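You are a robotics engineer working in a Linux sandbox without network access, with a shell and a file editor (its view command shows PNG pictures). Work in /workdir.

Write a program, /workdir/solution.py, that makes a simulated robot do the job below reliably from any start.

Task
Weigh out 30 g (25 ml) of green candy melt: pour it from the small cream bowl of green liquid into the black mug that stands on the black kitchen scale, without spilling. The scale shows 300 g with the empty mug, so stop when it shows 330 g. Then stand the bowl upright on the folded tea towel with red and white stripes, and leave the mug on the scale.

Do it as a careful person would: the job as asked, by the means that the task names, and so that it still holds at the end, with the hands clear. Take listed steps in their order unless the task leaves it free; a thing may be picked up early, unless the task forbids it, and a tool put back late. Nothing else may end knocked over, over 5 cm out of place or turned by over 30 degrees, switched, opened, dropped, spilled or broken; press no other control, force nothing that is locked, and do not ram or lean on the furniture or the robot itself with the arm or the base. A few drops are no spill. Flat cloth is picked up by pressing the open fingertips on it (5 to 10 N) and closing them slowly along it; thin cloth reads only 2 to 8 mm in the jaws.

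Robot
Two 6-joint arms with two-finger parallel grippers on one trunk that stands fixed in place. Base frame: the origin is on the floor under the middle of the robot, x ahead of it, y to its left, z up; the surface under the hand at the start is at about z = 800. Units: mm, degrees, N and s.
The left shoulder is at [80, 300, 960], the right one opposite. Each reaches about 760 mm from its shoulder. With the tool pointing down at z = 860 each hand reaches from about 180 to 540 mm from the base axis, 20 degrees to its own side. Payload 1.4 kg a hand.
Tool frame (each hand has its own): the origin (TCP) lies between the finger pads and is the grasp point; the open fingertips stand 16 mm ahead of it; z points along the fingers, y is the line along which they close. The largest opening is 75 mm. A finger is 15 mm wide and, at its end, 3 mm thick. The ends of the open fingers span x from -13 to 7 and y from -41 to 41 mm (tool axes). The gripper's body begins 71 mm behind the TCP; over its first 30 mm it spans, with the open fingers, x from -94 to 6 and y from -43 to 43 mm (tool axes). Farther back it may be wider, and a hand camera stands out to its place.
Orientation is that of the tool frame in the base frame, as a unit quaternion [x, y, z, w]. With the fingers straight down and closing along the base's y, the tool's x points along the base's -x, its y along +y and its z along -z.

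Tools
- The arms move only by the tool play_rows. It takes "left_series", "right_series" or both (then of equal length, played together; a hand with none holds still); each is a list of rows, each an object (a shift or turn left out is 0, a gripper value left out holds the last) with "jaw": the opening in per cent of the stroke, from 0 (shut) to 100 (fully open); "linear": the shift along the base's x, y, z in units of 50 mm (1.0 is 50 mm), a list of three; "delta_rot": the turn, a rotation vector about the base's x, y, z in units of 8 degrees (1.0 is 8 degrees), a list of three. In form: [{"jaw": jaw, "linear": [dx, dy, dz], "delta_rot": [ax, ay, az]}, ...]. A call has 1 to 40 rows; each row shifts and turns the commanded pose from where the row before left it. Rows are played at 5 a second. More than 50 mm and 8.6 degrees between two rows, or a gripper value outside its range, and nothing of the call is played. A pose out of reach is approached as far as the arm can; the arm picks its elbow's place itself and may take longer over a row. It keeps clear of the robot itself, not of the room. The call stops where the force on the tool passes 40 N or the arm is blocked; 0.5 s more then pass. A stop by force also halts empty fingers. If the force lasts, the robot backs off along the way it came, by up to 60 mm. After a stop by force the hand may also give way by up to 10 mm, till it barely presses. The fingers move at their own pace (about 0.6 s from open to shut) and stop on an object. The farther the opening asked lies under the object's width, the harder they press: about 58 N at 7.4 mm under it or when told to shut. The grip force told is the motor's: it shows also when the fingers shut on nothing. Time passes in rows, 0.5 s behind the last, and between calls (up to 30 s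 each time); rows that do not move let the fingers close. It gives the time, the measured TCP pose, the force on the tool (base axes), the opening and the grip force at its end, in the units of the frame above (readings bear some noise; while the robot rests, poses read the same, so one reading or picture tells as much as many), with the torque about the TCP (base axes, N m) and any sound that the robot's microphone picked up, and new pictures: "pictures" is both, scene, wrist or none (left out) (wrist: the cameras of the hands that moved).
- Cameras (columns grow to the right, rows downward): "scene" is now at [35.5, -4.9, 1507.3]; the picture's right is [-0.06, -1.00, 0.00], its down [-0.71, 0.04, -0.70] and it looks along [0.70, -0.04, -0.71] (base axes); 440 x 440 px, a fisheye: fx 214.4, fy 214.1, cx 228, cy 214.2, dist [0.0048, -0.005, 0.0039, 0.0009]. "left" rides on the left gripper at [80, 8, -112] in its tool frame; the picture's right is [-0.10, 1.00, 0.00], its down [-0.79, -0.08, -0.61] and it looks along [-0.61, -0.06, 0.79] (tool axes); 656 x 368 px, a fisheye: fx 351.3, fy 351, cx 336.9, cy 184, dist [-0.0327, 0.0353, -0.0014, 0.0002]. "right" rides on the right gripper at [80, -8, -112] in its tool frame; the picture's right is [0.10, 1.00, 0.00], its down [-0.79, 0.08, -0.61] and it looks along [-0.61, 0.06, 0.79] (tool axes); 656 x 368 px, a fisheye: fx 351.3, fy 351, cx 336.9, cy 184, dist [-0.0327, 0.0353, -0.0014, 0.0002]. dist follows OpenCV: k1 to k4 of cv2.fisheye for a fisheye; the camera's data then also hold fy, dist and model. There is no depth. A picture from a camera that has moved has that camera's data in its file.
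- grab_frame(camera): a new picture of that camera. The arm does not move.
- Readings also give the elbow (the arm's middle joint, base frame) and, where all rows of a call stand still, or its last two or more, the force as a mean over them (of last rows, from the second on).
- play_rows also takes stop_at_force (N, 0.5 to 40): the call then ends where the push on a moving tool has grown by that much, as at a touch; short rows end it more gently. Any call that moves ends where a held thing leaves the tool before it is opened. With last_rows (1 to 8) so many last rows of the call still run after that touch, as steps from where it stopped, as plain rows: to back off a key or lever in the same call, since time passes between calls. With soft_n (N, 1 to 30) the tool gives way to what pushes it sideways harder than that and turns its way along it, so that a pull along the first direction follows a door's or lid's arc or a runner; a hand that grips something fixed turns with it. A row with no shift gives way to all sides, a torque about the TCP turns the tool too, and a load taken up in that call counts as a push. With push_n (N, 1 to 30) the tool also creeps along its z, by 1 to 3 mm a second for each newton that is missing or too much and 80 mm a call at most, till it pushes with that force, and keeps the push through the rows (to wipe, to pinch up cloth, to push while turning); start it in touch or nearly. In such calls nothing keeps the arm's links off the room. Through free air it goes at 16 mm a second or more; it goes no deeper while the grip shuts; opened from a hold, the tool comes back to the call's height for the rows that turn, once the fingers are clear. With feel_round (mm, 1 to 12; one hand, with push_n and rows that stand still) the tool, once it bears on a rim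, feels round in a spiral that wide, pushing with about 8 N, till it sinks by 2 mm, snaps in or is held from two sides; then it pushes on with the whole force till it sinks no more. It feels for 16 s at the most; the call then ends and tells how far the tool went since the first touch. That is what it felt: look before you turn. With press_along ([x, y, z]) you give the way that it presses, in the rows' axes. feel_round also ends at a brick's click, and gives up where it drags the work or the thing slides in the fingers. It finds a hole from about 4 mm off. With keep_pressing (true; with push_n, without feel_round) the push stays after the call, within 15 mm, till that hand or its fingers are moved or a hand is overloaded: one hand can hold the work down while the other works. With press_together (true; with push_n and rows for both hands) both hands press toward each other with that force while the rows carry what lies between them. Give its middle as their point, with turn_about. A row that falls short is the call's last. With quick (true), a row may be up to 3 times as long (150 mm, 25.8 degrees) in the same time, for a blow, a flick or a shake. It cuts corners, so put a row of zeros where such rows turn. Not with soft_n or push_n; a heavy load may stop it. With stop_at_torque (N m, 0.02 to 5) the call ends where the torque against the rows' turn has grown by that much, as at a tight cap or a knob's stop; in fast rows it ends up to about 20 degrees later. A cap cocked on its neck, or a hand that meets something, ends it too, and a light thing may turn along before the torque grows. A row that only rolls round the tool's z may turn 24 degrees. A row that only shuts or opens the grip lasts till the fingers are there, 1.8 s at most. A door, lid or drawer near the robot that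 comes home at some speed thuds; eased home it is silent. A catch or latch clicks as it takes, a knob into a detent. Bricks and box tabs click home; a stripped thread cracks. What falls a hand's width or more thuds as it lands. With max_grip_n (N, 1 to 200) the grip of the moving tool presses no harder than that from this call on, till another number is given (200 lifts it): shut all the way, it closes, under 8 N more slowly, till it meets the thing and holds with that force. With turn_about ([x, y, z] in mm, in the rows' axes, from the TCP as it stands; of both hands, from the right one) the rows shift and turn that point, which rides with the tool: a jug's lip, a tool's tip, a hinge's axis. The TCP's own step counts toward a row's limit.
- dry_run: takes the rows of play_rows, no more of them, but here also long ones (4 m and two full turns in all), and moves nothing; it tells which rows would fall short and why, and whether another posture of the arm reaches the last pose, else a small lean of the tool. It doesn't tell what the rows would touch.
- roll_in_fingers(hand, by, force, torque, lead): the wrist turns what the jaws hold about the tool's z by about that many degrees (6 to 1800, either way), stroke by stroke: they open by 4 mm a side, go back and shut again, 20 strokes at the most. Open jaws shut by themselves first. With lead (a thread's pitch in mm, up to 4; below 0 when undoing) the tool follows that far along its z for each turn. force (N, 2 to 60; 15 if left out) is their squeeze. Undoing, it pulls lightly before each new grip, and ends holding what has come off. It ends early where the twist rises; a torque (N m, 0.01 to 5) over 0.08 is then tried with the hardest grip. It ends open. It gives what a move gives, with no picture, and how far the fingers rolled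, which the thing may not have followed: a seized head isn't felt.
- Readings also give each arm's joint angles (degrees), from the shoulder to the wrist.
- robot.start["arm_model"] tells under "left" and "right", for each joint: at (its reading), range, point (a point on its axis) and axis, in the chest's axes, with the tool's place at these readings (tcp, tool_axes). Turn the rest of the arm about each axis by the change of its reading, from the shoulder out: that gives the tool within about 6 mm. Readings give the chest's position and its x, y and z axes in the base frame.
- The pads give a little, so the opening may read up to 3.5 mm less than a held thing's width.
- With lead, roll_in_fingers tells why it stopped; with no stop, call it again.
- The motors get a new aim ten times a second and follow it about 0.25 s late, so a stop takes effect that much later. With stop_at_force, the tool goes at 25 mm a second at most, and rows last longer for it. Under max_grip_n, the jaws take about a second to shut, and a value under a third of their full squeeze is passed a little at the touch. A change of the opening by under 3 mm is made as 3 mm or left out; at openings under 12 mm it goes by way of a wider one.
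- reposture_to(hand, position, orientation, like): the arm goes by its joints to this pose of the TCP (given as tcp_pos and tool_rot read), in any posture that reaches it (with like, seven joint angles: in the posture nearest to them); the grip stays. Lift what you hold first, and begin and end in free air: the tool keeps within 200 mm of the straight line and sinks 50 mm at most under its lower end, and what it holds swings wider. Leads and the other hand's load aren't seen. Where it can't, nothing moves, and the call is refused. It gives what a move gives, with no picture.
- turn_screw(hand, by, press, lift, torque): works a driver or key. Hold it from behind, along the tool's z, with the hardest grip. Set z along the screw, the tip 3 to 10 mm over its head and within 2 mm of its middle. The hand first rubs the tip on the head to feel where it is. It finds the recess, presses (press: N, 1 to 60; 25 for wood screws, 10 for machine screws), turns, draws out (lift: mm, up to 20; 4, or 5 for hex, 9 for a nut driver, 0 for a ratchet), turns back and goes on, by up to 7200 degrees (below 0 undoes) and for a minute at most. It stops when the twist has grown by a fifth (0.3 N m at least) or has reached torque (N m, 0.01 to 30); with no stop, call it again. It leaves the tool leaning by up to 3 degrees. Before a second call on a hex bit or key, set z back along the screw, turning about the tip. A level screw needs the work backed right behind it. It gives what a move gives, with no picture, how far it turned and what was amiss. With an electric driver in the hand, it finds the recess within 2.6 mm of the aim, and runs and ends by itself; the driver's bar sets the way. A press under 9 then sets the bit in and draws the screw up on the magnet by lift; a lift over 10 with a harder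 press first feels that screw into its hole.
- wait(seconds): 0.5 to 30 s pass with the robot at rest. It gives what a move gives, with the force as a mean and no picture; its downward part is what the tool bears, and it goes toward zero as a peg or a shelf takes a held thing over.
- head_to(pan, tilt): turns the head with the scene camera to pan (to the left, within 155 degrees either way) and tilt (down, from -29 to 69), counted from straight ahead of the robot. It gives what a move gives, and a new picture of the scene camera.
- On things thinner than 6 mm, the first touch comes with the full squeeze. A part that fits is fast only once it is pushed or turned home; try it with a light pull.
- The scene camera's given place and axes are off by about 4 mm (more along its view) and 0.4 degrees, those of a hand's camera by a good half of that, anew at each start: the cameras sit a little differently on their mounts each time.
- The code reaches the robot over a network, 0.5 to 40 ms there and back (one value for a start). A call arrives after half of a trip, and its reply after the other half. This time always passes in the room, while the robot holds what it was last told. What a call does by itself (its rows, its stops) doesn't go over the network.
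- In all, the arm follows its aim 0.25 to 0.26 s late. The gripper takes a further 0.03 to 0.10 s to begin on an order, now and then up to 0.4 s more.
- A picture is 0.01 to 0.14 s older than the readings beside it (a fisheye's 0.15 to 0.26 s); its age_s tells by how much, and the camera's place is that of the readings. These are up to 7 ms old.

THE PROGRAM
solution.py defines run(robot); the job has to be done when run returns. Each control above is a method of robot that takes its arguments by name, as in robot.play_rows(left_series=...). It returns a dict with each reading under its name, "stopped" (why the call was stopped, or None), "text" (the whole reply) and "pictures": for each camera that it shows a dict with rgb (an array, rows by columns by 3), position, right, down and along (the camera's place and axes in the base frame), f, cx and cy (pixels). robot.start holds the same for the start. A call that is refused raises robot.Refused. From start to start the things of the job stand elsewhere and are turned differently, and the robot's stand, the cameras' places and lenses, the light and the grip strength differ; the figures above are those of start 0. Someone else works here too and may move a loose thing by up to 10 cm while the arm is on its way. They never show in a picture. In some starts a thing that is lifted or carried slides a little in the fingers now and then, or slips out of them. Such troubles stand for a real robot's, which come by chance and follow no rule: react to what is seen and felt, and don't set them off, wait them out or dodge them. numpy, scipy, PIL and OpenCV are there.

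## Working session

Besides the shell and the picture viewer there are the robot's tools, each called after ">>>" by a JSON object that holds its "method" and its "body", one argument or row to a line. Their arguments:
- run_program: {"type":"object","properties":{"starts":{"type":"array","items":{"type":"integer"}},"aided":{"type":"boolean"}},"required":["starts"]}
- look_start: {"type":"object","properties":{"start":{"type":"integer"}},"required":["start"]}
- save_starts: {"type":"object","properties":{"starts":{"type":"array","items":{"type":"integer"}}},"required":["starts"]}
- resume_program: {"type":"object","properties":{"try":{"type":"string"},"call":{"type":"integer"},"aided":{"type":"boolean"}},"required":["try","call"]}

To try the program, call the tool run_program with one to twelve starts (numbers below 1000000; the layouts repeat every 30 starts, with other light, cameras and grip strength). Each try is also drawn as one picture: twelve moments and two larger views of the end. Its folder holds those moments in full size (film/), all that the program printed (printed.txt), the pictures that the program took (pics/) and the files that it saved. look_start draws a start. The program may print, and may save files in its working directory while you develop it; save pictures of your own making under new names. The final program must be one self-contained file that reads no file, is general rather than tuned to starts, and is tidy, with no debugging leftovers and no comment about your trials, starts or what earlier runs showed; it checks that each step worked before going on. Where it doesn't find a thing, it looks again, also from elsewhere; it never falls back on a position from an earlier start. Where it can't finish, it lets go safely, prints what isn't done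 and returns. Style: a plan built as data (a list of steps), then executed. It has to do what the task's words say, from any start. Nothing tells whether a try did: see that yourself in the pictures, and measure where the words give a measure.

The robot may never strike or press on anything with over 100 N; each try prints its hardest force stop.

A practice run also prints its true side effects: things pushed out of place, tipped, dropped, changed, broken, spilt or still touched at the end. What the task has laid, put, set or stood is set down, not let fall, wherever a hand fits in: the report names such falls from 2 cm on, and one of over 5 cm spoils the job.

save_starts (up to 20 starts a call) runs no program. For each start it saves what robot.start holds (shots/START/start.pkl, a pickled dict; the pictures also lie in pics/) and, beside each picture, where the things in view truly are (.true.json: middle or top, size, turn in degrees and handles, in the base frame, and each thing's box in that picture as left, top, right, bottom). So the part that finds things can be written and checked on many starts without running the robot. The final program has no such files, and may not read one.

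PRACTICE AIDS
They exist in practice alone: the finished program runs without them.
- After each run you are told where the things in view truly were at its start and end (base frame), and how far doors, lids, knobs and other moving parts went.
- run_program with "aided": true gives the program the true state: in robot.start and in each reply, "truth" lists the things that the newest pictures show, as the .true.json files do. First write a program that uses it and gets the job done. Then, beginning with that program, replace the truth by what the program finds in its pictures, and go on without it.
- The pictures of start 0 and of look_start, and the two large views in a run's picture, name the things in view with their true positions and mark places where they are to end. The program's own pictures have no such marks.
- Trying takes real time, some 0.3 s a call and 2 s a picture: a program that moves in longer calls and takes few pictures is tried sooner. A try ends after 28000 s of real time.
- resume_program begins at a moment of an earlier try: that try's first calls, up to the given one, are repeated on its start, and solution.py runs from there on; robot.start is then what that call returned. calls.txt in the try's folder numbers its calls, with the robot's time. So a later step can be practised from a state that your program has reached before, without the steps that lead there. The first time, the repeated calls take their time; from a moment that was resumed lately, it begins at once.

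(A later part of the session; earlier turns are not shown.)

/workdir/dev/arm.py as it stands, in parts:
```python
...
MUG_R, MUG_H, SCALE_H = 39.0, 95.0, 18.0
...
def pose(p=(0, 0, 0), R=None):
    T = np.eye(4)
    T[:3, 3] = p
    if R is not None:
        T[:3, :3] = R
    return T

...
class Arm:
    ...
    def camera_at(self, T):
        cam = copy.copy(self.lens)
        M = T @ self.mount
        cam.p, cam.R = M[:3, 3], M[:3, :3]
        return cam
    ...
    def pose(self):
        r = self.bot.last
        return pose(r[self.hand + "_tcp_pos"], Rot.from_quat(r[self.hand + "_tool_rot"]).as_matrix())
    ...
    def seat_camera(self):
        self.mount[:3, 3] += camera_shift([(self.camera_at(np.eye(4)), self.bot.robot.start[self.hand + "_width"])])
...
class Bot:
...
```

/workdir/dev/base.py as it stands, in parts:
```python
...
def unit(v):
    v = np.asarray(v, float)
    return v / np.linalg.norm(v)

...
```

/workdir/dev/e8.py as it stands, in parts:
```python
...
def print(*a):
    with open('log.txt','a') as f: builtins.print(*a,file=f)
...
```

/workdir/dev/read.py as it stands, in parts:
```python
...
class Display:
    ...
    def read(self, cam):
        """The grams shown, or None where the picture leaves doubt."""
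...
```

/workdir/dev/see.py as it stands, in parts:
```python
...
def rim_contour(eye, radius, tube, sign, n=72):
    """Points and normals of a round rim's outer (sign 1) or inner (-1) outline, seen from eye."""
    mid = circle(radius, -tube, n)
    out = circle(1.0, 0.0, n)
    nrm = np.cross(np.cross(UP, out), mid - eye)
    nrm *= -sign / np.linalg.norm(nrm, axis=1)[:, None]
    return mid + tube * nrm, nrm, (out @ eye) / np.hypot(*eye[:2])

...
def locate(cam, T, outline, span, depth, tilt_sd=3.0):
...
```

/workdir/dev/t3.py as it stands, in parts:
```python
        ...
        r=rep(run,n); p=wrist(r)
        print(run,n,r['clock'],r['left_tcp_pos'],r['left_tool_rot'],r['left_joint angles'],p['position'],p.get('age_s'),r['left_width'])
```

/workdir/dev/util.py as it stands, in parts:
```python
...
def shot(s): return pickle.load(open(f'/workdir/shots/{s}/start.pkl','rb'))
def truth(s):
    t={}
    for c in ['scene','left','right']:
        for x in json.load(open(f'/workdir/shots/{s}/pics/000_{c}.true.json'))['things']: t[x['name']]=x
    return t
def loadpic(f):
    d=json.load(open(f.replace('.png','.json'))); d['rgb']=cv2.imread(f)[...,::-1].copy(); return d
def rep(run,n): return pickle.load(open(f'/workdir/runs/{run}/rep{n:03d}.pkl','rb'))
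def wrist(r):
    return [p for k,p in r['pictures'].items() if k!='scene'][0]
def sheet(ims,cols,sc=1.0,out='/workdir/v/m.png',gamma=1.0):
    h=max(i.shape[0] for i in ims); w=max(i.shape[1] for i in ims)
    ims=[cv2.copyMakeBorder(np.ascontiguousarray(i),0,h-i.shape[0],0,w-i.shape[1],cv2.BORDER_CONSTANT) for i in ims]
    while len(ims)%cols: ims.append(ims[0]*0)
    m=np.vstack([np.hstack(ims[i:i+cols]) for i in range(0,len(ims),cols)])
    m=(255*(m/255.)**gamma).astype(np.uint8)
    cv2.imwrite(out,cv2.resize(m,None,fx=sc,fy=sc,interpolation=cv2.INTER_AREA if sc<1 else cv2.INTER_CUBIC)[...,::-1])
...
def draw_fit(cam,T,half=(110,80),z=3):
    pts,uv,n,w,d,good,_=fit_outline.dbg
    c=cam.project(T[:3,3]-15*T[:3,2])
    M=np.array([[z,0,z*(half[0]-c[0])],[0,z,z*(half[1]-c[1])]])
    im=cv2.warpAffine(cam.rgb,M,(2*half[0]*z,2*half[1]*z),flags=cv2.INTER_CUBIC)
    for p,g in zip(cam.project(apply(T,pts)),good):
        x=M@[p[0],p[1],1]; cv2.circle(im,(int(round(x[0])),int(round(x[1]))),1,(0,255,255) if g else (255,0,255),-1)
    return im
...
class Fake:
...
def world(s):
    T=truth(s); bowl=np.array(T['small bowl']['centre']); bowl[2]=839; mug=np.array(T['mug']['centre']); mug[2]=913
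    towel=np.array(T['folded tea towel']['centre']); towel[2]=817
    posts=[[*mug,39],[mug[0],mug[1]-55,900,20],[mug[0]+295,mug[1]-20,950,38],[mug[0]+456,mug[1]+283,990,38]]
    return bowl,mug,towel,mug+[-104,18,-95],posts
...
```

View /workdir/v/m.png

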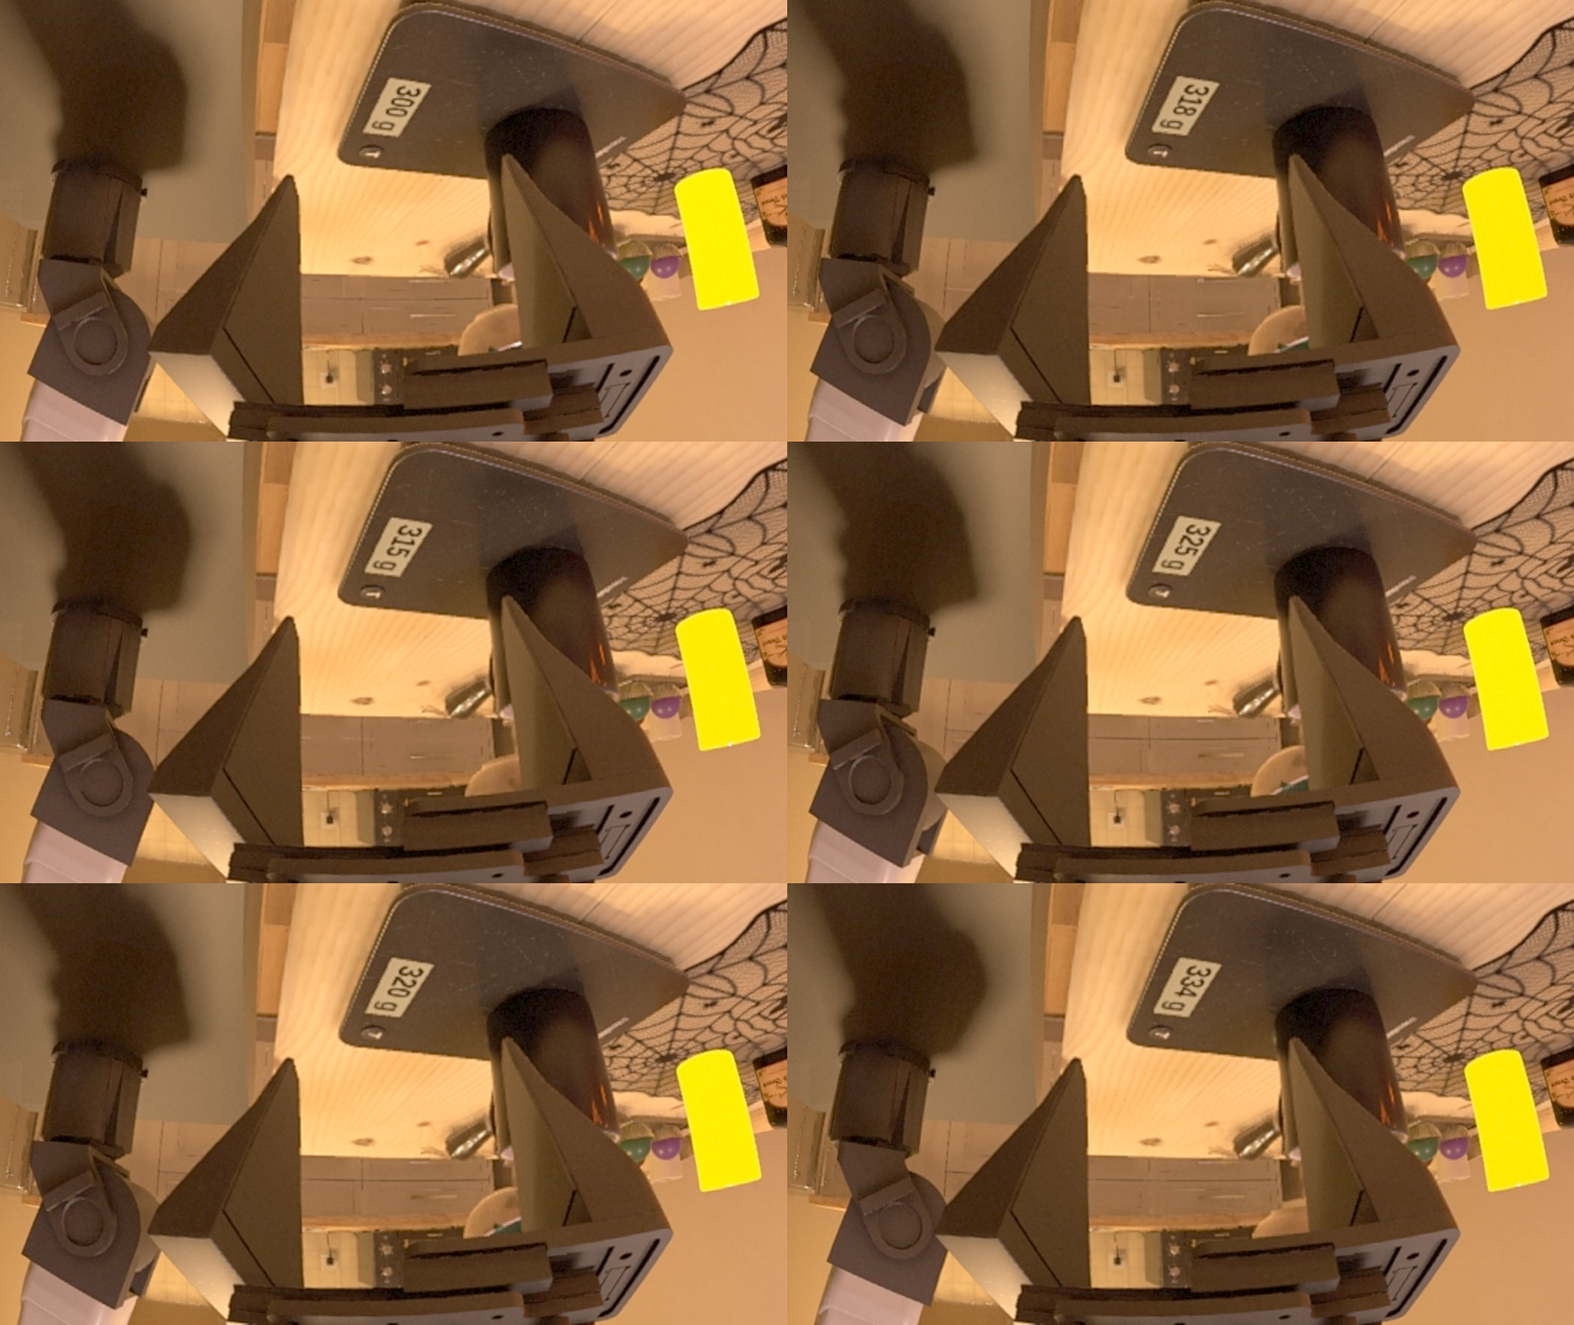

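```bash
cd /workdir; cat > /tmp/a.py <<'E'
exec(open('/workdir/dev/util.py').read())
ims=[cv2.imread(f'runs/013_start2/pics/{n:03d}_left.png')[80:300,350:550,::-1] for n in (55,70,85,100,120,157,158,190,200,217)]
sheet(ims,5,1.9,gamma=0.55)
E
python3 /tmp/a.py
```

```text
(no output)
```

View /workdir/v/m.png

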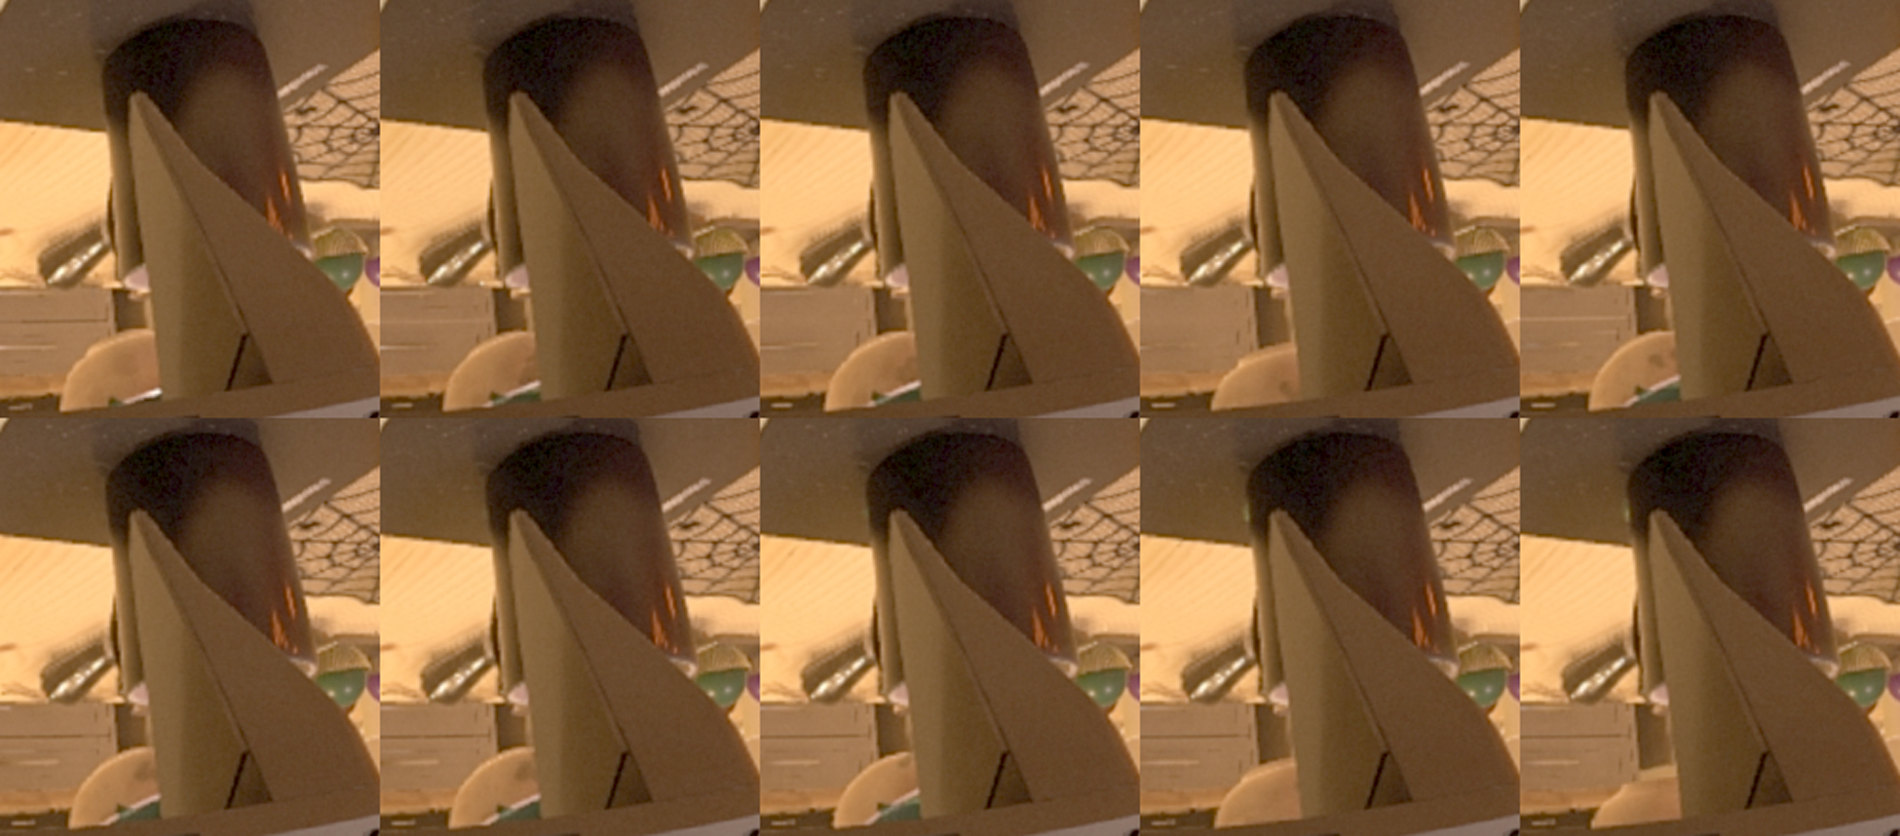

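```bash
cd /workdir; ls runs/012_start1/pics runs/012_start12/pics | grep png | tr '\n' ' ' | cut -c1-1500; cat > /tmp/a.py <<'E'
exec(open('/workdir/dev/util.py').read())
ims=[cv2.imread(f'runs/013_start2/pics/{n}.png')[...,::-1] for n in ('038_right','049_right','214_right','235_right')]
sheet(ims,2,1.2,gamma=0.7)
for s in range(30):
    b,m,t,d,p=world(s); print(s,b[:2],m[:2],t[:2],end=' | ')
    if s%2: print()
E
python3 /tmp/a.py
```

```text
000_left.png 000_right.png 000_scene.png 008_scene.png 013_left.png 017_left.png 020_left.png 024_left.png 027_left.png 031_left.png 034_left.png 038_left.png 046_right.png 048_left.png 051_right.png 052_right.png 054_right.png 055_right.png 057_right.png 058_right.png 059_right.png 061_right.png 062_right.png 063_right.png 065_right.png 066_right.png 067_right.png 069_right.png 070_right.png 071_right.png 073_right.png 074_right.png 075_right.png 077_right.png 078_right.png 079_right.png 081_right.png 082_right.png 083_right.png 085_right.png 086_right.png 087_right.png 089_right.png 090_right.png 091_right.png 093_right.png 094_right.png 095_right.png 097_right.png 098_right.png 099_right.png 101_right.png 102_right.png 103_right.png 105_right.png 106_right.png 107_right.png 109_right.png 110_right.png 111_scene.png 113_left.png 116_right.png 122_scene.png 124_scene.png 126_scene.png 128_scene.png 130_scene.png 132_scene.png 134_left.png 136_left.png 136_scene.png 000_left.png 000_right.png 000_scene.png 008_scene.png 013_left.png 017_left.png 020_left.png 024_left.png 028_left.png 031_left.png 035_left.png 043_right.png 045_left.png 047_right.png 048_right.png 051_right.png 052_right.png 054_right.png 055_right.png 056_right.png 057_right.png 059_right.png 060_right.png 062_right.png 063_right.png 064_right.png 065_right.png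 066_right.png 068_right.png 070_right.png 071_right.png 072_right.png 073_right.png 074_right.png 075_right.png 078_right.png 079_right.png 080_right.
0 [723.   9.] [ 403. -168.] [365.  89.] | 1 [710.  47.] [ 403. -168.] [381. 138.] | 
2 [650. -77.] [ 353. -268.] [300.  51.] | 3 [691.  -7.] [ 403. -218.] [360. 101.] | 
4 [762. 140.] [453. -68.] [380. 205.] | 5 [ 646. -113.] [ 453. -218.] [380.  43.] | 
6 [708. -76.] [ 403. -268.] [328. -41.] | 7 [765. 131.] [453. -68.] [429. 288.] | 
8 [619. -37.] [ 453. -218.] [413. 118.] | 9 [653. -96.] [ 353. -268.] [319. -26.] | 
10 [674. -85.] [ 353. -268.] [280.  33.] | 11 [690.  28.] [ 403. -168.] [321.  66.] | 
12 [755.  48.] [ 453. -118.] [393. 124.] | 13 [691.   8.] [ 503. -118.] [435. 210.] | 
14 [685.  58.] [ 403. -168.] [357. 195.] | 15 [ 587. -118.] [ 353. -218.] [311.  70.] | 
16 [711. 107.] [ 453. -118.] [381. 103.] | 17 [614. -52.] [ 353. -268.] [316.  77.] | 
18 [ 681. -119.] [ 453. -218.] [423. 101.] | 19 [ 652. -100.] [ 453. -218.] [412. 124.] | 
20 [741. -69.] [ 503. -168.] [466.  80.] | 21 [652. -64.] [ 403. -168.] [354. 189.] | 
22 [612. -50.] [ 403. -168.] [366. 140.] | 23 [736. 156.] [453. -68.] [399. 200.] | 
24 [707.  62.] [ 403. -118.] [334. 147.] | 25 [710. -46.] [ 403. -218.] [318.  82.] | 
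26 [595.  45.] [ 403. -168.] [320. 150.] | 27 [673.  61.] [ 403. -168.] [370. 121.] | 
28 [709. -42.] [ 453. -268.] [425.  85.] | 29 [667.  72.] [ 403. -168.] [347.  60.] | 
```

View /workdir/v/m.png

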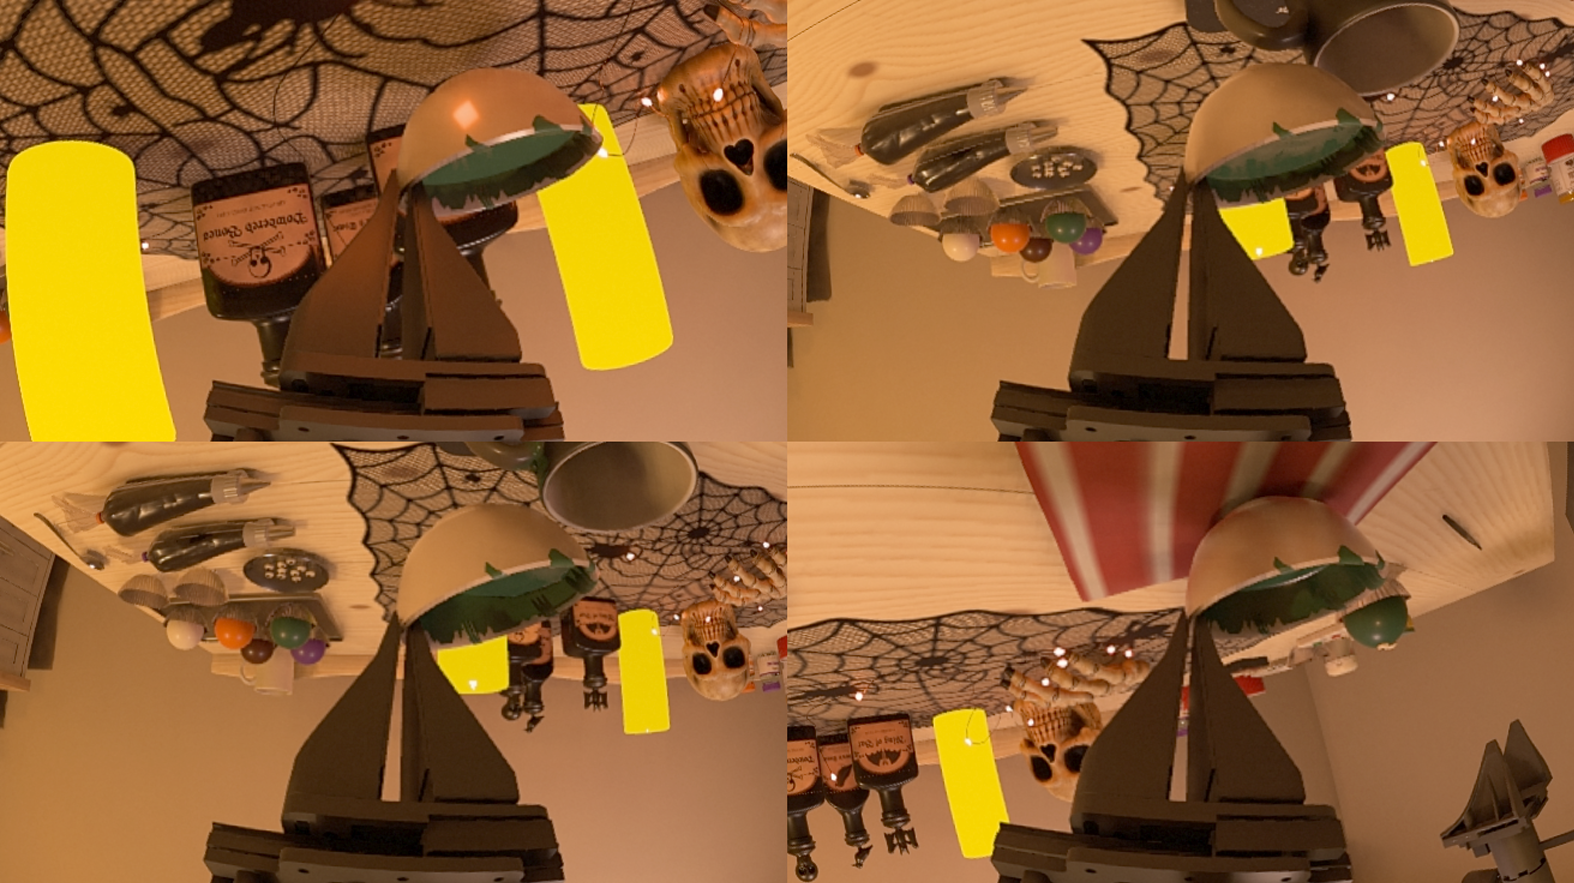

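```bash
cd /workdir; cat > /tmp/a.py <<'E'
exec(open('/workdir/dev/util.py').read())
ims=[cv2.imread(f'runs/{n}.png')[0:190,320:600,::-1] for n in ('013_start2/pics/049_right','013_start2/pics/214_right')]
import glob
for r in ('012_start2','012_start20'):
    f=sorted(glob.glob(f'runs/{r}/pics/*_right.png')+glob.glob(f'runs/{r}/pics/*_left.png'))
    print([x[-13:] for x in f[-8:]])
sheet(ims,2,3,gamma=0.6)
E
python3 /tmp/a.py
```

```text
['/110_left.png', '/112_left.png', '/113_left.png', '/114_left.png', '117_right.png', '/120_left.png', '138_right.png', '140_right.png']
['/105_left.png', '/106_left.png', '/107_left.png', '/109_left.png', '112_right.png', '/115_left.png', '133_right.png', '135_right.png']
```

View /workdir/v/m.png

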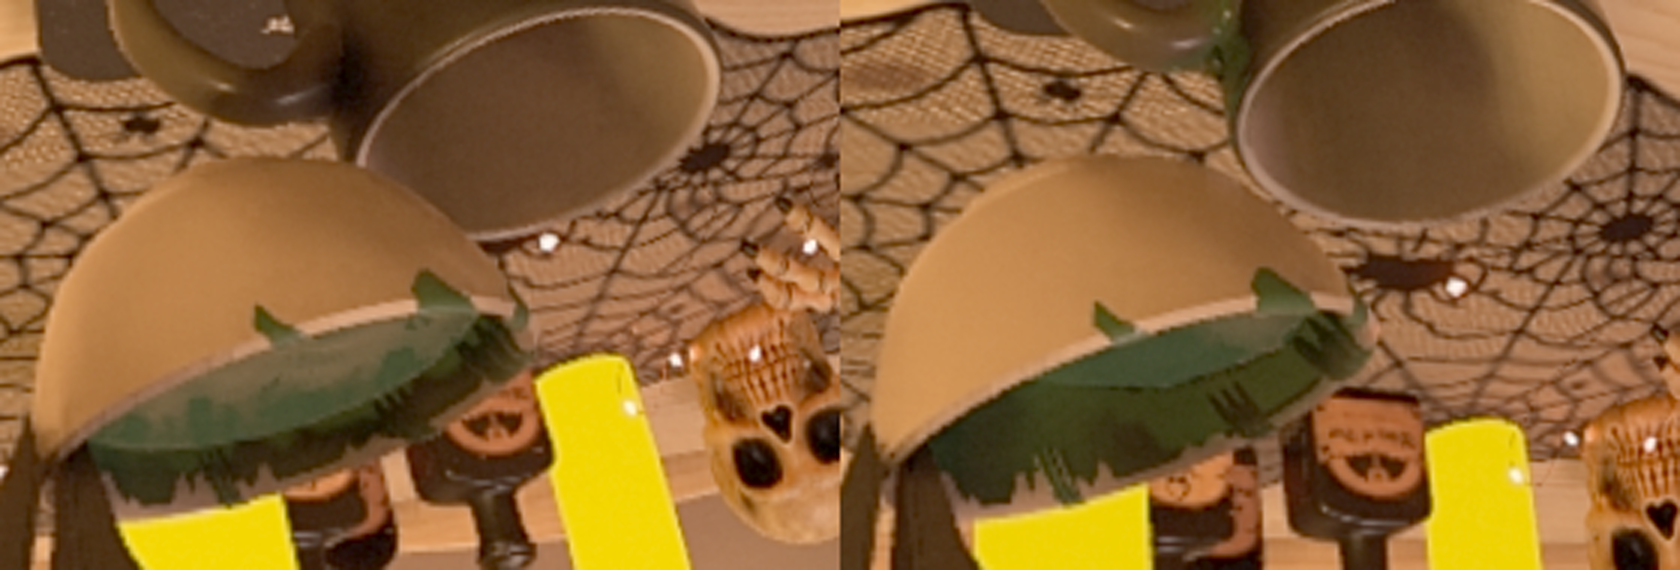

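```bash
cd /workdir; cat > /tmp/a.py <<'E'
exec(open('/workdir/dev/util.py').read())
import collections
C=collections.defaultdict(set)
for s in range(30):
    T=truth(s)
    for k in ('mug','small bowl','folded tea towel','kitchen scale'):
        C[k].add((tuple(T[k]['size']),T[k].get('yaw') if k in('mug','kitchen scale') else 0))
print(dict(C)); print(truth(3)['mug'],truth(3)['kitchen scale'])
for r in ('011_start1','012_start1','012_start2','012_start12','012_start20','013_start2','013_start12'):
    out=[]
    for f in sorted(glob.glob(f'runs/{r}/rep*.pkl')):
        x=pickle.load(open(f,'rb')); out.append(f[-7:-4]+list(x['pictures'])[0][0])
    print(r,' '.join(out))
E
python3 /tmp/a.py; cat runs/013_start12/log.txt
```

```text
{'mug': {((116.0, 78.0, 95.0), -90.0)}, 'small bowl': {((81.0, 81.0, 39.0), 0)}, 'folded tea towel': {((158.0, 164.0, 17.0), 0)}, 'kitchen scale': {((170.0, 220.0, 18.0), -90.0)}}
{'name': 'mug', 'centre': [403.0, -218.0, 865.0], 'size': [116.0, 78.0, 95.0], 'yaw': -90.0, 'tilt': 0, 'foot_top_z': [818.0, 913.0], 'handles': [[403.0, -272.0, 873.0]], 'box': [370, 189, 575, 376]} {'name': 'kitchen scale', 'centre': [385.0, -200.0, 809.0], 'size': [170.0, 220.0, 18.0], 'yaw': -90.0, 'tilt': 0, 'foot_top_z': [800.0, 818.0], 'box': [350, 46, 608, 298]}
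011_start1 007s 011l 014l 017l 020l 023l 029r 031l 033r 035r 037r 039r 041r 043r 045r 047r 049r 051r 053r 055r 057r 059r 061r 063r 065r 067r 069r 071r 073r 075r 077r 079r 081r 083r 085r 087r 089r 091r 093r 095r 097r 099r 101r 103r 104s 106l 109r 113s 115s 117s 119s 121s 123s 125s 127s 129l 131s
012_start1 007s 011l 014l 017l 020l 023l 026l 029l 032l 038r 040l 042r 044r 046r 048r 050r 052r 054r 056r 058s 060l 063r 067s 069s 071s 073s 075s 077s 079l 081s
012_start2 007s 011r 014r 017r 020r 023r 026r 029r 032r 035r 041l 043r 045l 047l 049l 051l 053l 055l 057l 059l 061s 063r 066l 070s 072s 074s 076s 078s 080s 082r 084s
012_start12 007s 011l 014l 017l 020l 023l 026l 029l 035r 037l 039r 041r 043r 045r 047r 049r 051r 053r 055s 057l 060r 064s 066s 068s 070s 072s 074s 076l 078s
012_start20 007s 011r 014r 017r 020r 023r 026r 029r 032r 038l 040r 042l 044l 046l 048l 050l 052l 054l 056l 058s 060r 063l 067s 069s 071s 073s 075s 077s 079r 081s
013_start2 007s 011r 014r 017r 020r 023r 026r 029r 032r 038l 040r 045s 048s 051s 054s 057s 060s 063s 066s 069s 070s 072r 075l 079s 081s 083s 085s 087s 089s 091r 093s
013_start12 007s 011l 014l 017l 020l 023l 026l 029l 035r 037l 042s 045s 048s 051s 054s 057s 060s 063s 066s 067s 069l 072r 076s 078s 080s 082s 084s 086s 088l 090s
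left 1 62 [[[755.0, 48.0, 820.0], 176.0, 0]]
look 11 bowl [-6.1 -2.1  2.5] tilt [1. 0.] score 0.77 off [-90.8  57.6  66.6] [-7.3 13.9  5.8]
lean 62
hover 12 err [-0.5  0.1 -3.5] lag [ 0.2  0.6  0.3 -1.1  0.3  0.3] q4 44 F [-9.4, 4.3, 0.9] 33.3 
hover 14 bowl [ 1.5 -1.2  0. ] tilt [ 4.9 -1.8] score 0.80 off [-21.    7.9  22.7] [ 1.8 -3.4 -1.9]
lean 62
down 15 err [-10.    3.4  -1.5] lag [-0.2  0.2  0.9 -0.2 -0.1 -0.3] q4 22 F [-5.3, 1.9, 0.6] 33.3 
trim 17 bowl [2.3 2.6 0.2] tilt [ 2.4 -0.1] score 0.80 off [-10.8   1.6   2.3] [-0.9  1.5  1.4]
nudge 18 err [-0.9  0.2 -1.3] lag [-0.1 -0.8  2.9 -1.8  0.1  0.2] q4 18 F [3.8, -0.9, -0.2] 33.3 
trim 20 bowl [2.3 2.6 0.7] tilt [2.3 0.1] score 0.79 off [-1.1  0.1 -2.4] [ 0.7 -0.2 -0.2]
trim 23 bowl [2.4 2.9 0.8] tilt [ 2.4 -0.1] score 0.80 off [-0.3 -0.2 -1.6] [ 0.8 -0.7 -0.5]
shut 24 err [ 2.5 -1.6  0.1] lag [-0.1  0.5 -0.6  1.5  0.6  0.1] q4 21 F [4.1, -3.1, 0.5] 6.0 
before [  7.2 -37.2   2.7] [-48.7 -17.1 -25. ]
held 26 score 0.70 in tool [  7.  -34.7   5. ] [-48.  -19.3 -24.5] world [761.5  52.7 820.8] [ 1.7 -1.7] [[[761.0, 50.0, 820.0], -179.0, 2]]
rise [ 1.2  0.9 35.6] [-0.6 -2.4  0.3]
lift 29 score 0.53 in tool [ 10.4 -34.7   1.8] [-52.1 -14.6 -18.9] world [756.7  50.5 855.3] [6.5 4.1] [[[764.0, 51.0, 854.0], -177.0, 5]]
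[(np.float64(48.73834933194643), 9, array([ 30.7, -12.9, 137.6,  21.3,  84.8,  -2. ]), 36.06412063823835, 140, 230, 35)]
over 32 err [ 4.4  0.6 -4.5] lag [ 0.2 -1.   0.7 -0.  -0.5 -0.4] q4 94 F [3.9, -3.1, -0.2] 0.0 
over 33 err [1.2 0.3 0.1] lag [ 0.3 -0.2  0.4 -0.3  0.5 -0.3] q4 96 F [2.6, -1.1, 1.3] 0.0 
over 37 score 0.28 in tool [  3.5 -34.6  -7.5] [-45.5  -5.1 -34.4] world [479.7 -76.8 964.6] [-3.  11.8] [[[739.0, 78.0, 826.0], -163.0, 44]]
18 t 61.3-61.9 tilt 17.5 [[[739.0, 78.0, 826.0], -163.0, 44]] [0, 0]
26 t 65.0-79.1 tilt 25.8 [[[739.0, 78.0, 826.0], -163.0, 44]] [0, 0, 0, 0, 0, 0, 0, 0, 0, 0, 0, 0, 0, 0, 0, 0, 0, 0, 0, 0, 0, 0, 0, 0, 0, 0, 0, 0, 0, 0]
12 t 81.7-85.5 tilt 12.4 [[[739.0, 78.0, 826.0], -163.0, 44]] [0, 0, 0, 0, 0, 0, 0, 0, 0, 0, 0, 0, 0, 0]
30 t 89.4-92.1 tilt 29.5 [[[739.0, 78.0, 826.0], -163.0, 44]] [0, 0, 0, 0, 0, 0, 0, 0, 0, 0]
12 t 94.8-98.6 tilt 12.4 [[[739.0, 78.0, 826.0], -163.0, 44]] [0, 0, 0, 0, 0, 0, 0, 0, 0, 0, 0, 0, 0, 0]
29 t 102.4-111.9 tilt 28.6 [[[739.0, 78.0, 826.0], -163.0, 44]] [0, 0, 0, 0, 0, 0, 0, 0, 0, 0, 0, 0, 0, 0, 0, 0, 0, 0, 0, 0]
24 t 113.8-117.6 tilt 24.5 [[[739.0, 78.0, 826.0], -163.0, 44]] [0, 0, 0, 0, 0, 0, 0, 0, 0, 0, 0, 0, 0, 0]
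37 t 120.5-121.9 tilt 36.8 [[[739.0, 78.0, 826.0], -163.0, 44]] [0, 0, 0, 0, 0]
15 t 124.8-128.7 tilt 15.7 [[[739.0, 78.0, 826.0], -163.0, 44]] [0, 0, 0, 0, 0, 0, 0, 0, 0, 0, 0, 0, 0, 0]
poured 69 score 0.32 in tool [  4.2 -34.7  -8.3] [-43.8  -8.3 -36. ] world [478.6 -76.  967.2] [-13.3   1.6] [[[739.0, 78.0, 826.0], -163.0, 44]]
[[[453.0, -118.0, 865.0], -90.0, 0]]
set 40 75 err [ 1.7 -0.3  3.4] lag [-0.3  0.6  0.3 -0.6 -0.9 -0.3] q4 144 F [0.0, -0.9, 2.4] 0.0 
[[[739.0, 78.0, 826.0], -163.0, 44]]
set 15 77 err [ 1.1 -0.3  3.6] lag [-0.3  0.8  0.2 -0.6 -0.7 -0.2] q4 147 F [-0.3, -0.3, 1.8] 0.0 
[[[739.0, 78.0, 826.0], -163.0, 44]]
set 8 79 err [ 1.4 -0.2  1.9] lag [-0.2  0.4  0.2 -0.4 -0.8 -0.3] q4 147 F [-0.7, -0.2, 1.8] 0.0 
[[[739.0, 78.0, 826.0], -163.0, 44]]
set 1 81 err [ 1.7 -0.2  2.8] lag [-0.3  0.6  0.2 -0.4 -0.9 -0.3] q4 147 F [0.2, 0.1, 2.2] 0.0 
[[[739.0, 78.0, 826.0], -163.0, 44]]
set -6 83 err [1.4 0.1 2.5] lag [-0.2  0.6  0.2 -0.6 -0.7 -0.2] q4 148 F [-0.2, 0.3, 2.4] 0.0 
[[[739.0, 78.0, 826.0], -163.0, 44]]
set -13 85 err [ 1.4 -0.1  2.4] lag [-0.3  0.6  0.  -0.3 -0.9 -0.3] q4 148 F [1.2, -0.2, 2.9] 0.0 
[[[739.0, 78.0, 826.0], -163.0, 44]]
[[[739.0, 78.0, 826.0], -163.0, 44]]
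```

```bash
cd /workdir; cat >> dev/see.py <<'E'

def brighter(a, b):
    return (a - b)[..., :3].mean(-1)

def mug_outline(eye):
    p, n, near = rim_contour(eye, MUG_R - 1.6, 1.0, 1)
    yield p[near > 0.1], n[near > 0.1], brighter
    yield p[near < 0.1], n[near < 0.1], any_edge
    p, n, near = rim_contour(eye, MUG_R - 1.6, 1.0, -1)
    yield p, n, lambda a, b: 1.5 * brighter(a, b)
E
cat > /tmp/b.py <<'E'
exec(open('/workdir/dev/util.py').read())
def camfor(run,n,s):
    b=Bot(Fake(shot(s))); r=rep(run,n); h=[k for k in r['pictures']][0]
    a=b.arm[h]; b.last={**b.last,**r}
    st=dict(shot(s)); st['pictures']={h:loadpic(f'/workdir/runs/{run}/pics/000_{h}.png')}
    b.robot.start=st; b.last=shot(s); a.seat_camera(); b.last={**b.last,**r}
    cam=a.camera_at(a.pose); cam.rgb=r['pictures'][h]['rgb']; return cam,a,r
E
cat > /tmp/a.py <<'E'
exec(open('/tmp/b.py').read())
ims=[]
for run,s,ns in (('012_start1',1,(40,60)),('012_start2',2,(43,63)),('012_start12',12,(37,57)),('012_start20',20,(40,60)),('013_start2',2,(40,72)),('013_start12',12,(37,69))):
    for n in ns:
        cam,a,r=camfor(run,n,s); mug=world(s)[1]
        t=time.time(); M,sc=locate(cam,pose(mug),mug_outline,30,30,5)
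        tb=[(t['centre'],t['tilt']) for t in r['truth'] if t['name']=='small bowl']
        print(run,n,M[:3,3]-mug,M[:2,2]*57.3,'%.2f'%sc,'%.1fs'%(time.time()-t),tb,'view',unit(mug-cam.p),np.linalg.norm(mug-cam.p).round())
        ims.append(draw_fit(cam,M,(90,70),2))
sheet(ims,4,1,gamma=0.7)
E
python3 /tmp/a.py
```

```text
012_start1 40 [  2.37 -18.52 -15.83] [ 0.16 -0.32] 0.35 0.2s [([434.0, -131.0, 945.0], 8)] view [ 0.21 -0.9  -0.39] 186.0
012_start1 60 [ 4.38 18.29 -2.64] [2.61 0.48] 0.54 0.2s [([434.0, -133.0, 936.0], 25)] view [ 0.24 -0.87 -0.42] 181.0
012_start2 43 [-1.62 19.48 -3.18] [-0.66  1.13] 0.72 0.2s [([348.0, -317.0, 947.0], 7)] view [ 0.73  0.44 -0.52] 204.0
012_start2 63 [-1.64 17.72 -3.99] [1.75 0.73] 0.67 0.2s [([347.0, -319.0, 949.0], 24)] view [ 0.73  0.35 -0.59] 204.0
012_start12 37 [1.48 4.03 0.57] [0.03 1.81] 0.60 0.2s [([483.0, -76.0, 934.0], 7)] view [ 0.33 -0.92 -0.21] 170.0
012_start12 57 [ 3.48 13.32  1.4 ] [-0.03  1.05] 0.55 0.2s [([482.0, -78.0, 937.0], 24)] view [ 0.32 -0.9  -0.29] 171.0
012_start20 40 [ 2.54 20.37 -1.45] [0.15 1.4 ] 0.71 0.2s [([506.0, -219.0, 947.0], 5)] view [ 0.77  0.58 -0.25] 175.0
012_start20 60 [ 2.45 17.36 -0.4 ] [-0.55  0.8 ] 0.81 0.2s [([507.0, -220.0, 945.0], 24)] view [ 0.75  0.58 -0.31] 177.0
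013_start2 40 [-1.41 19.51 -3.51] [-0.82  1.  ] 0.67 0.2s [([348.0, -317.0, 947.0], 6)] view [ 0.74  0.45 -0.51] 203.0
013_start2 72 [-2.2  16.44 -3.29] [-0.2   1.12] 0.71 0.2s [([355.0, -318.0, 958.0], 16)] view [ 0.7   0.4  -0.59] 204.0
013_start12 37 [ 2.02 14.59  2.57] [-0.15 -0.19] 0.52 0.2s [([739.0, 78.0, 826.0], 44)] view [ 0.31 -0.92 -0.25] 165.0
013_start12 69 [ 2.02 18.95  3.29] [-0.21  0.13] 0.61 0.2s [([739.0, 78.0, 826.0], 44)] view [ 0.31 -0.9  -0.31] 169.0
```

View /workdir/v/m.png

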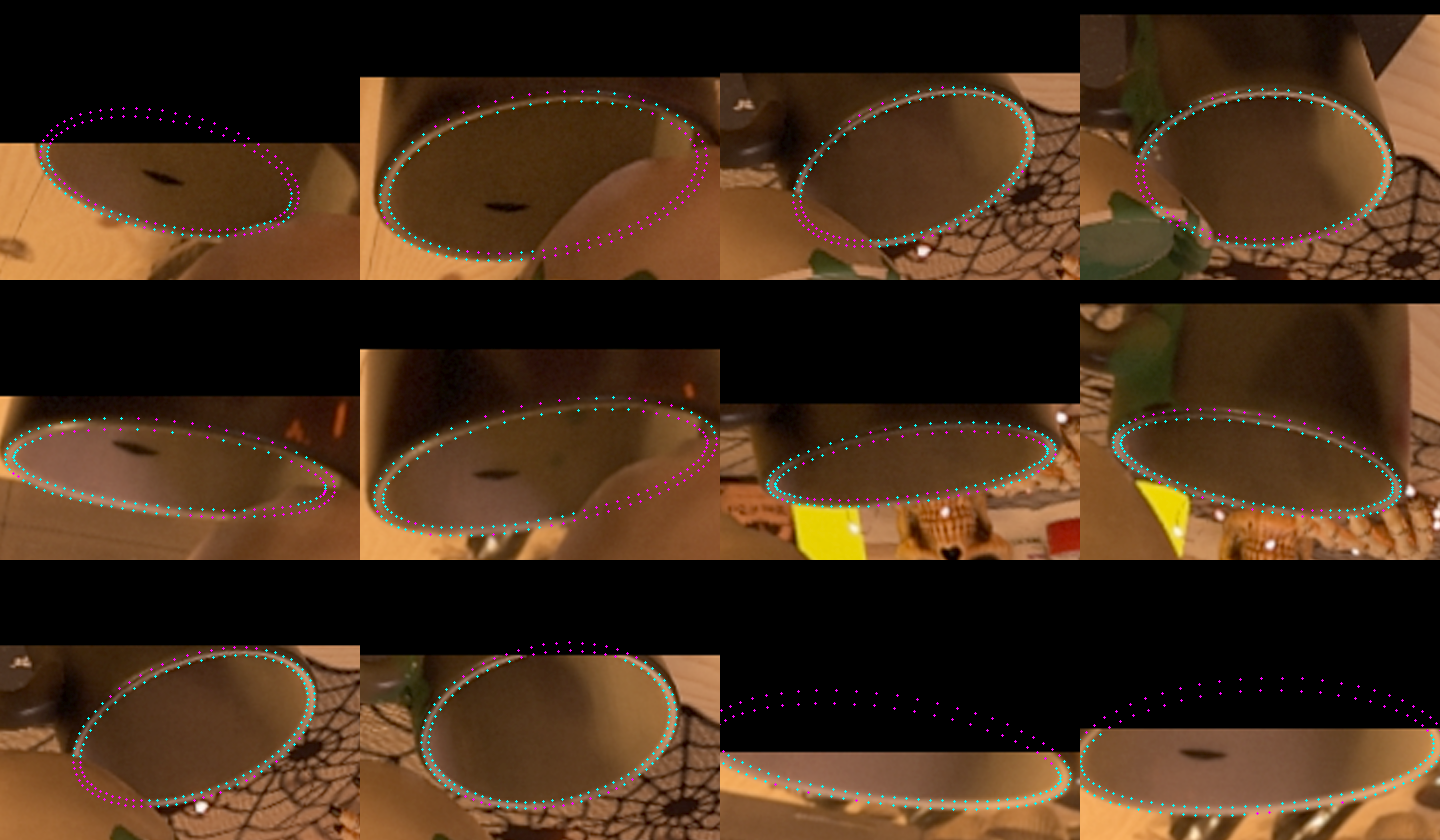

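```bash
cd /workdir; head -20 runs/012_start12/printed.txt | cut -c1-200; sed -n 22,34p runs/013_start12/calls.txt; cat > /tmp/a.py <<'E'
exec(open('/workdir/dev/util.py').read())
ims=[]
for run,ns in (('012_start12',(23,26,29,37)),('013_start12',(23,26,29,37))):
    for n in ns:
        r=rep(run,n); ims.append(wrist(r)['rgb'][40:240,150:430]); print(run,n,r['left_width'],r['left_grasp_force'],r['clock'])
sheet(ims,4,1.6,gamma=0.7)
E
python3 /tmp/a.py
```

```text
left 1 62 [[[755.0, 48.0, 820.0], 176.0, 0]]
look 11 bowl [-5.3 -2.4  2.5] tilt [0.8 0.2] score 0.78 off [-92.   57.4  65.9] [-7.5 13.8  6. ]
lean 62
hover 12 err [ 1.7 -1.1  2.8] lag [ 0.1  0.6  0.4 -0.6  0.2  0.2] q4 43 F [-7.1, 3.5, 0.9] 33.3 
hover 14 bowl [ 1.5 -0.8 -0.2] tilt [2.6 0.6] score 0.73 off [-18.2   4.6  31.8] [ 0.5 -2.4  0. ]
lean 62
down 15 err [-3.  1.  1.] lag [-0.4  0.7  0.   0.4 -0.8  0.3] q4 23 F [-5.3, 1.5, 0.5] 33.3 
trim 17 bowl [2.3 2.6 0.7] tilt [2.3 0.1] score 0.79 off [-4.3 -1.6  2.7] [ 0.2 -0.3 -0.6]
trim 20 bowl [0.4 2.9 0.9] tilt [1.6 0.4] score 0.78 off [ -5.6   0.3 -10.3] [-0.9  1.8  0.1]
nudge 21 err [ 0.7 -0.2  1.3] lag [-0.3 -1.9  2.3 -1.6 -0.3 -0.2] q4 21 F [1.5, -0.7, -1.6] 33.3 
trim 23 bowl [1.1 3.1 1.7] tilt [ 2.2 -0. ] score 0.79 off [-0.1 -0.4  0.2] [ 0.6 -0.4 -0.3]
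shut 24 err [-0.3 -0.1  6.4] lag [-0.1 -1.2  2.4 -2.4  0.2  0. ] q4 21 F [1.6, -0.6, -0.6] 4.2 
before [  8.7 -36.6   3.1] [-48.6 -16.8 -25.2]
held 26 score 0.61 in tool [ 11.4 -36.2  12.4] [-53.9 -14.3 -13.1] world [757.3  49.6 821.2] [14.9  4.1] [[[760.0, 49.0, 821.0], -173.0, 3]]
rise [ 6.2 -2.  51.5] [-0.9 -3.7 -0.4]
lift 29 score 0.45 in tool [ 13.8 -35.9   5.4] [-49.4 -21.6 -19.5] world [759.9  50.1 873.7] [ 4.8 -3.4] [[[767.0, 47.0, 872.0], -173.0, 1]]
[(np.float64(49.097550941596374), 7, array([ 30.7, -12.9, 137.6,  21.3,  84.8,  -2. ]), 35.16611661411349, 140, 230, 35)]
over 32 err [ -1.8   5.9 -23.7] lag [ 0.1 -1.6 -0.1 -2.2 -0.9  0.3] q4 94 F [-2.3, 1.5, -3.3] 4.2 
over 33 err [ -2.6   5.7 -14.8] lag [ 0.2 -0.8  0.  -2.2 -0.2  0.1] q4 96 F [1.0, -0.2, -1.0] 4.2 
over 37 score 0.63 in tool [ 10.5 -36.1  11.2] [-52.  -23.1  -6.9] world [479.5 -71.9 938.1] [  9.1 -22.2] [[[483.0, -76.0, 934.0], 142.0, 7]]
22 33.3 s wait
23 33.3 s grab_frame
24 35.7 s play_rows
25 36.7 s wait
26 36.7 s grab_frame
27 39.7 s play_rows
28 40.7 s wait
29 40.7 s grab_frame
30 43.9 s play_rows
31 48.2 s play_rows
32 53.8 s play_rows
33 55.1 s play_rows
34 56.1 s wait
012_start12 23 33.3 0.0 35.1
012_start12 26 4.2 60.1 39.0
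012_start12 29 4.2 59.8 43.1
012_start12 37 4.2 60.2 59.8
013_start12 23 33.3 0.1 33.3
013_start12 26 6.0 60.3 36.7
013_start12 29 5.5 59.9 40.7
013_start12 37 0.0 46.1 57.1
```

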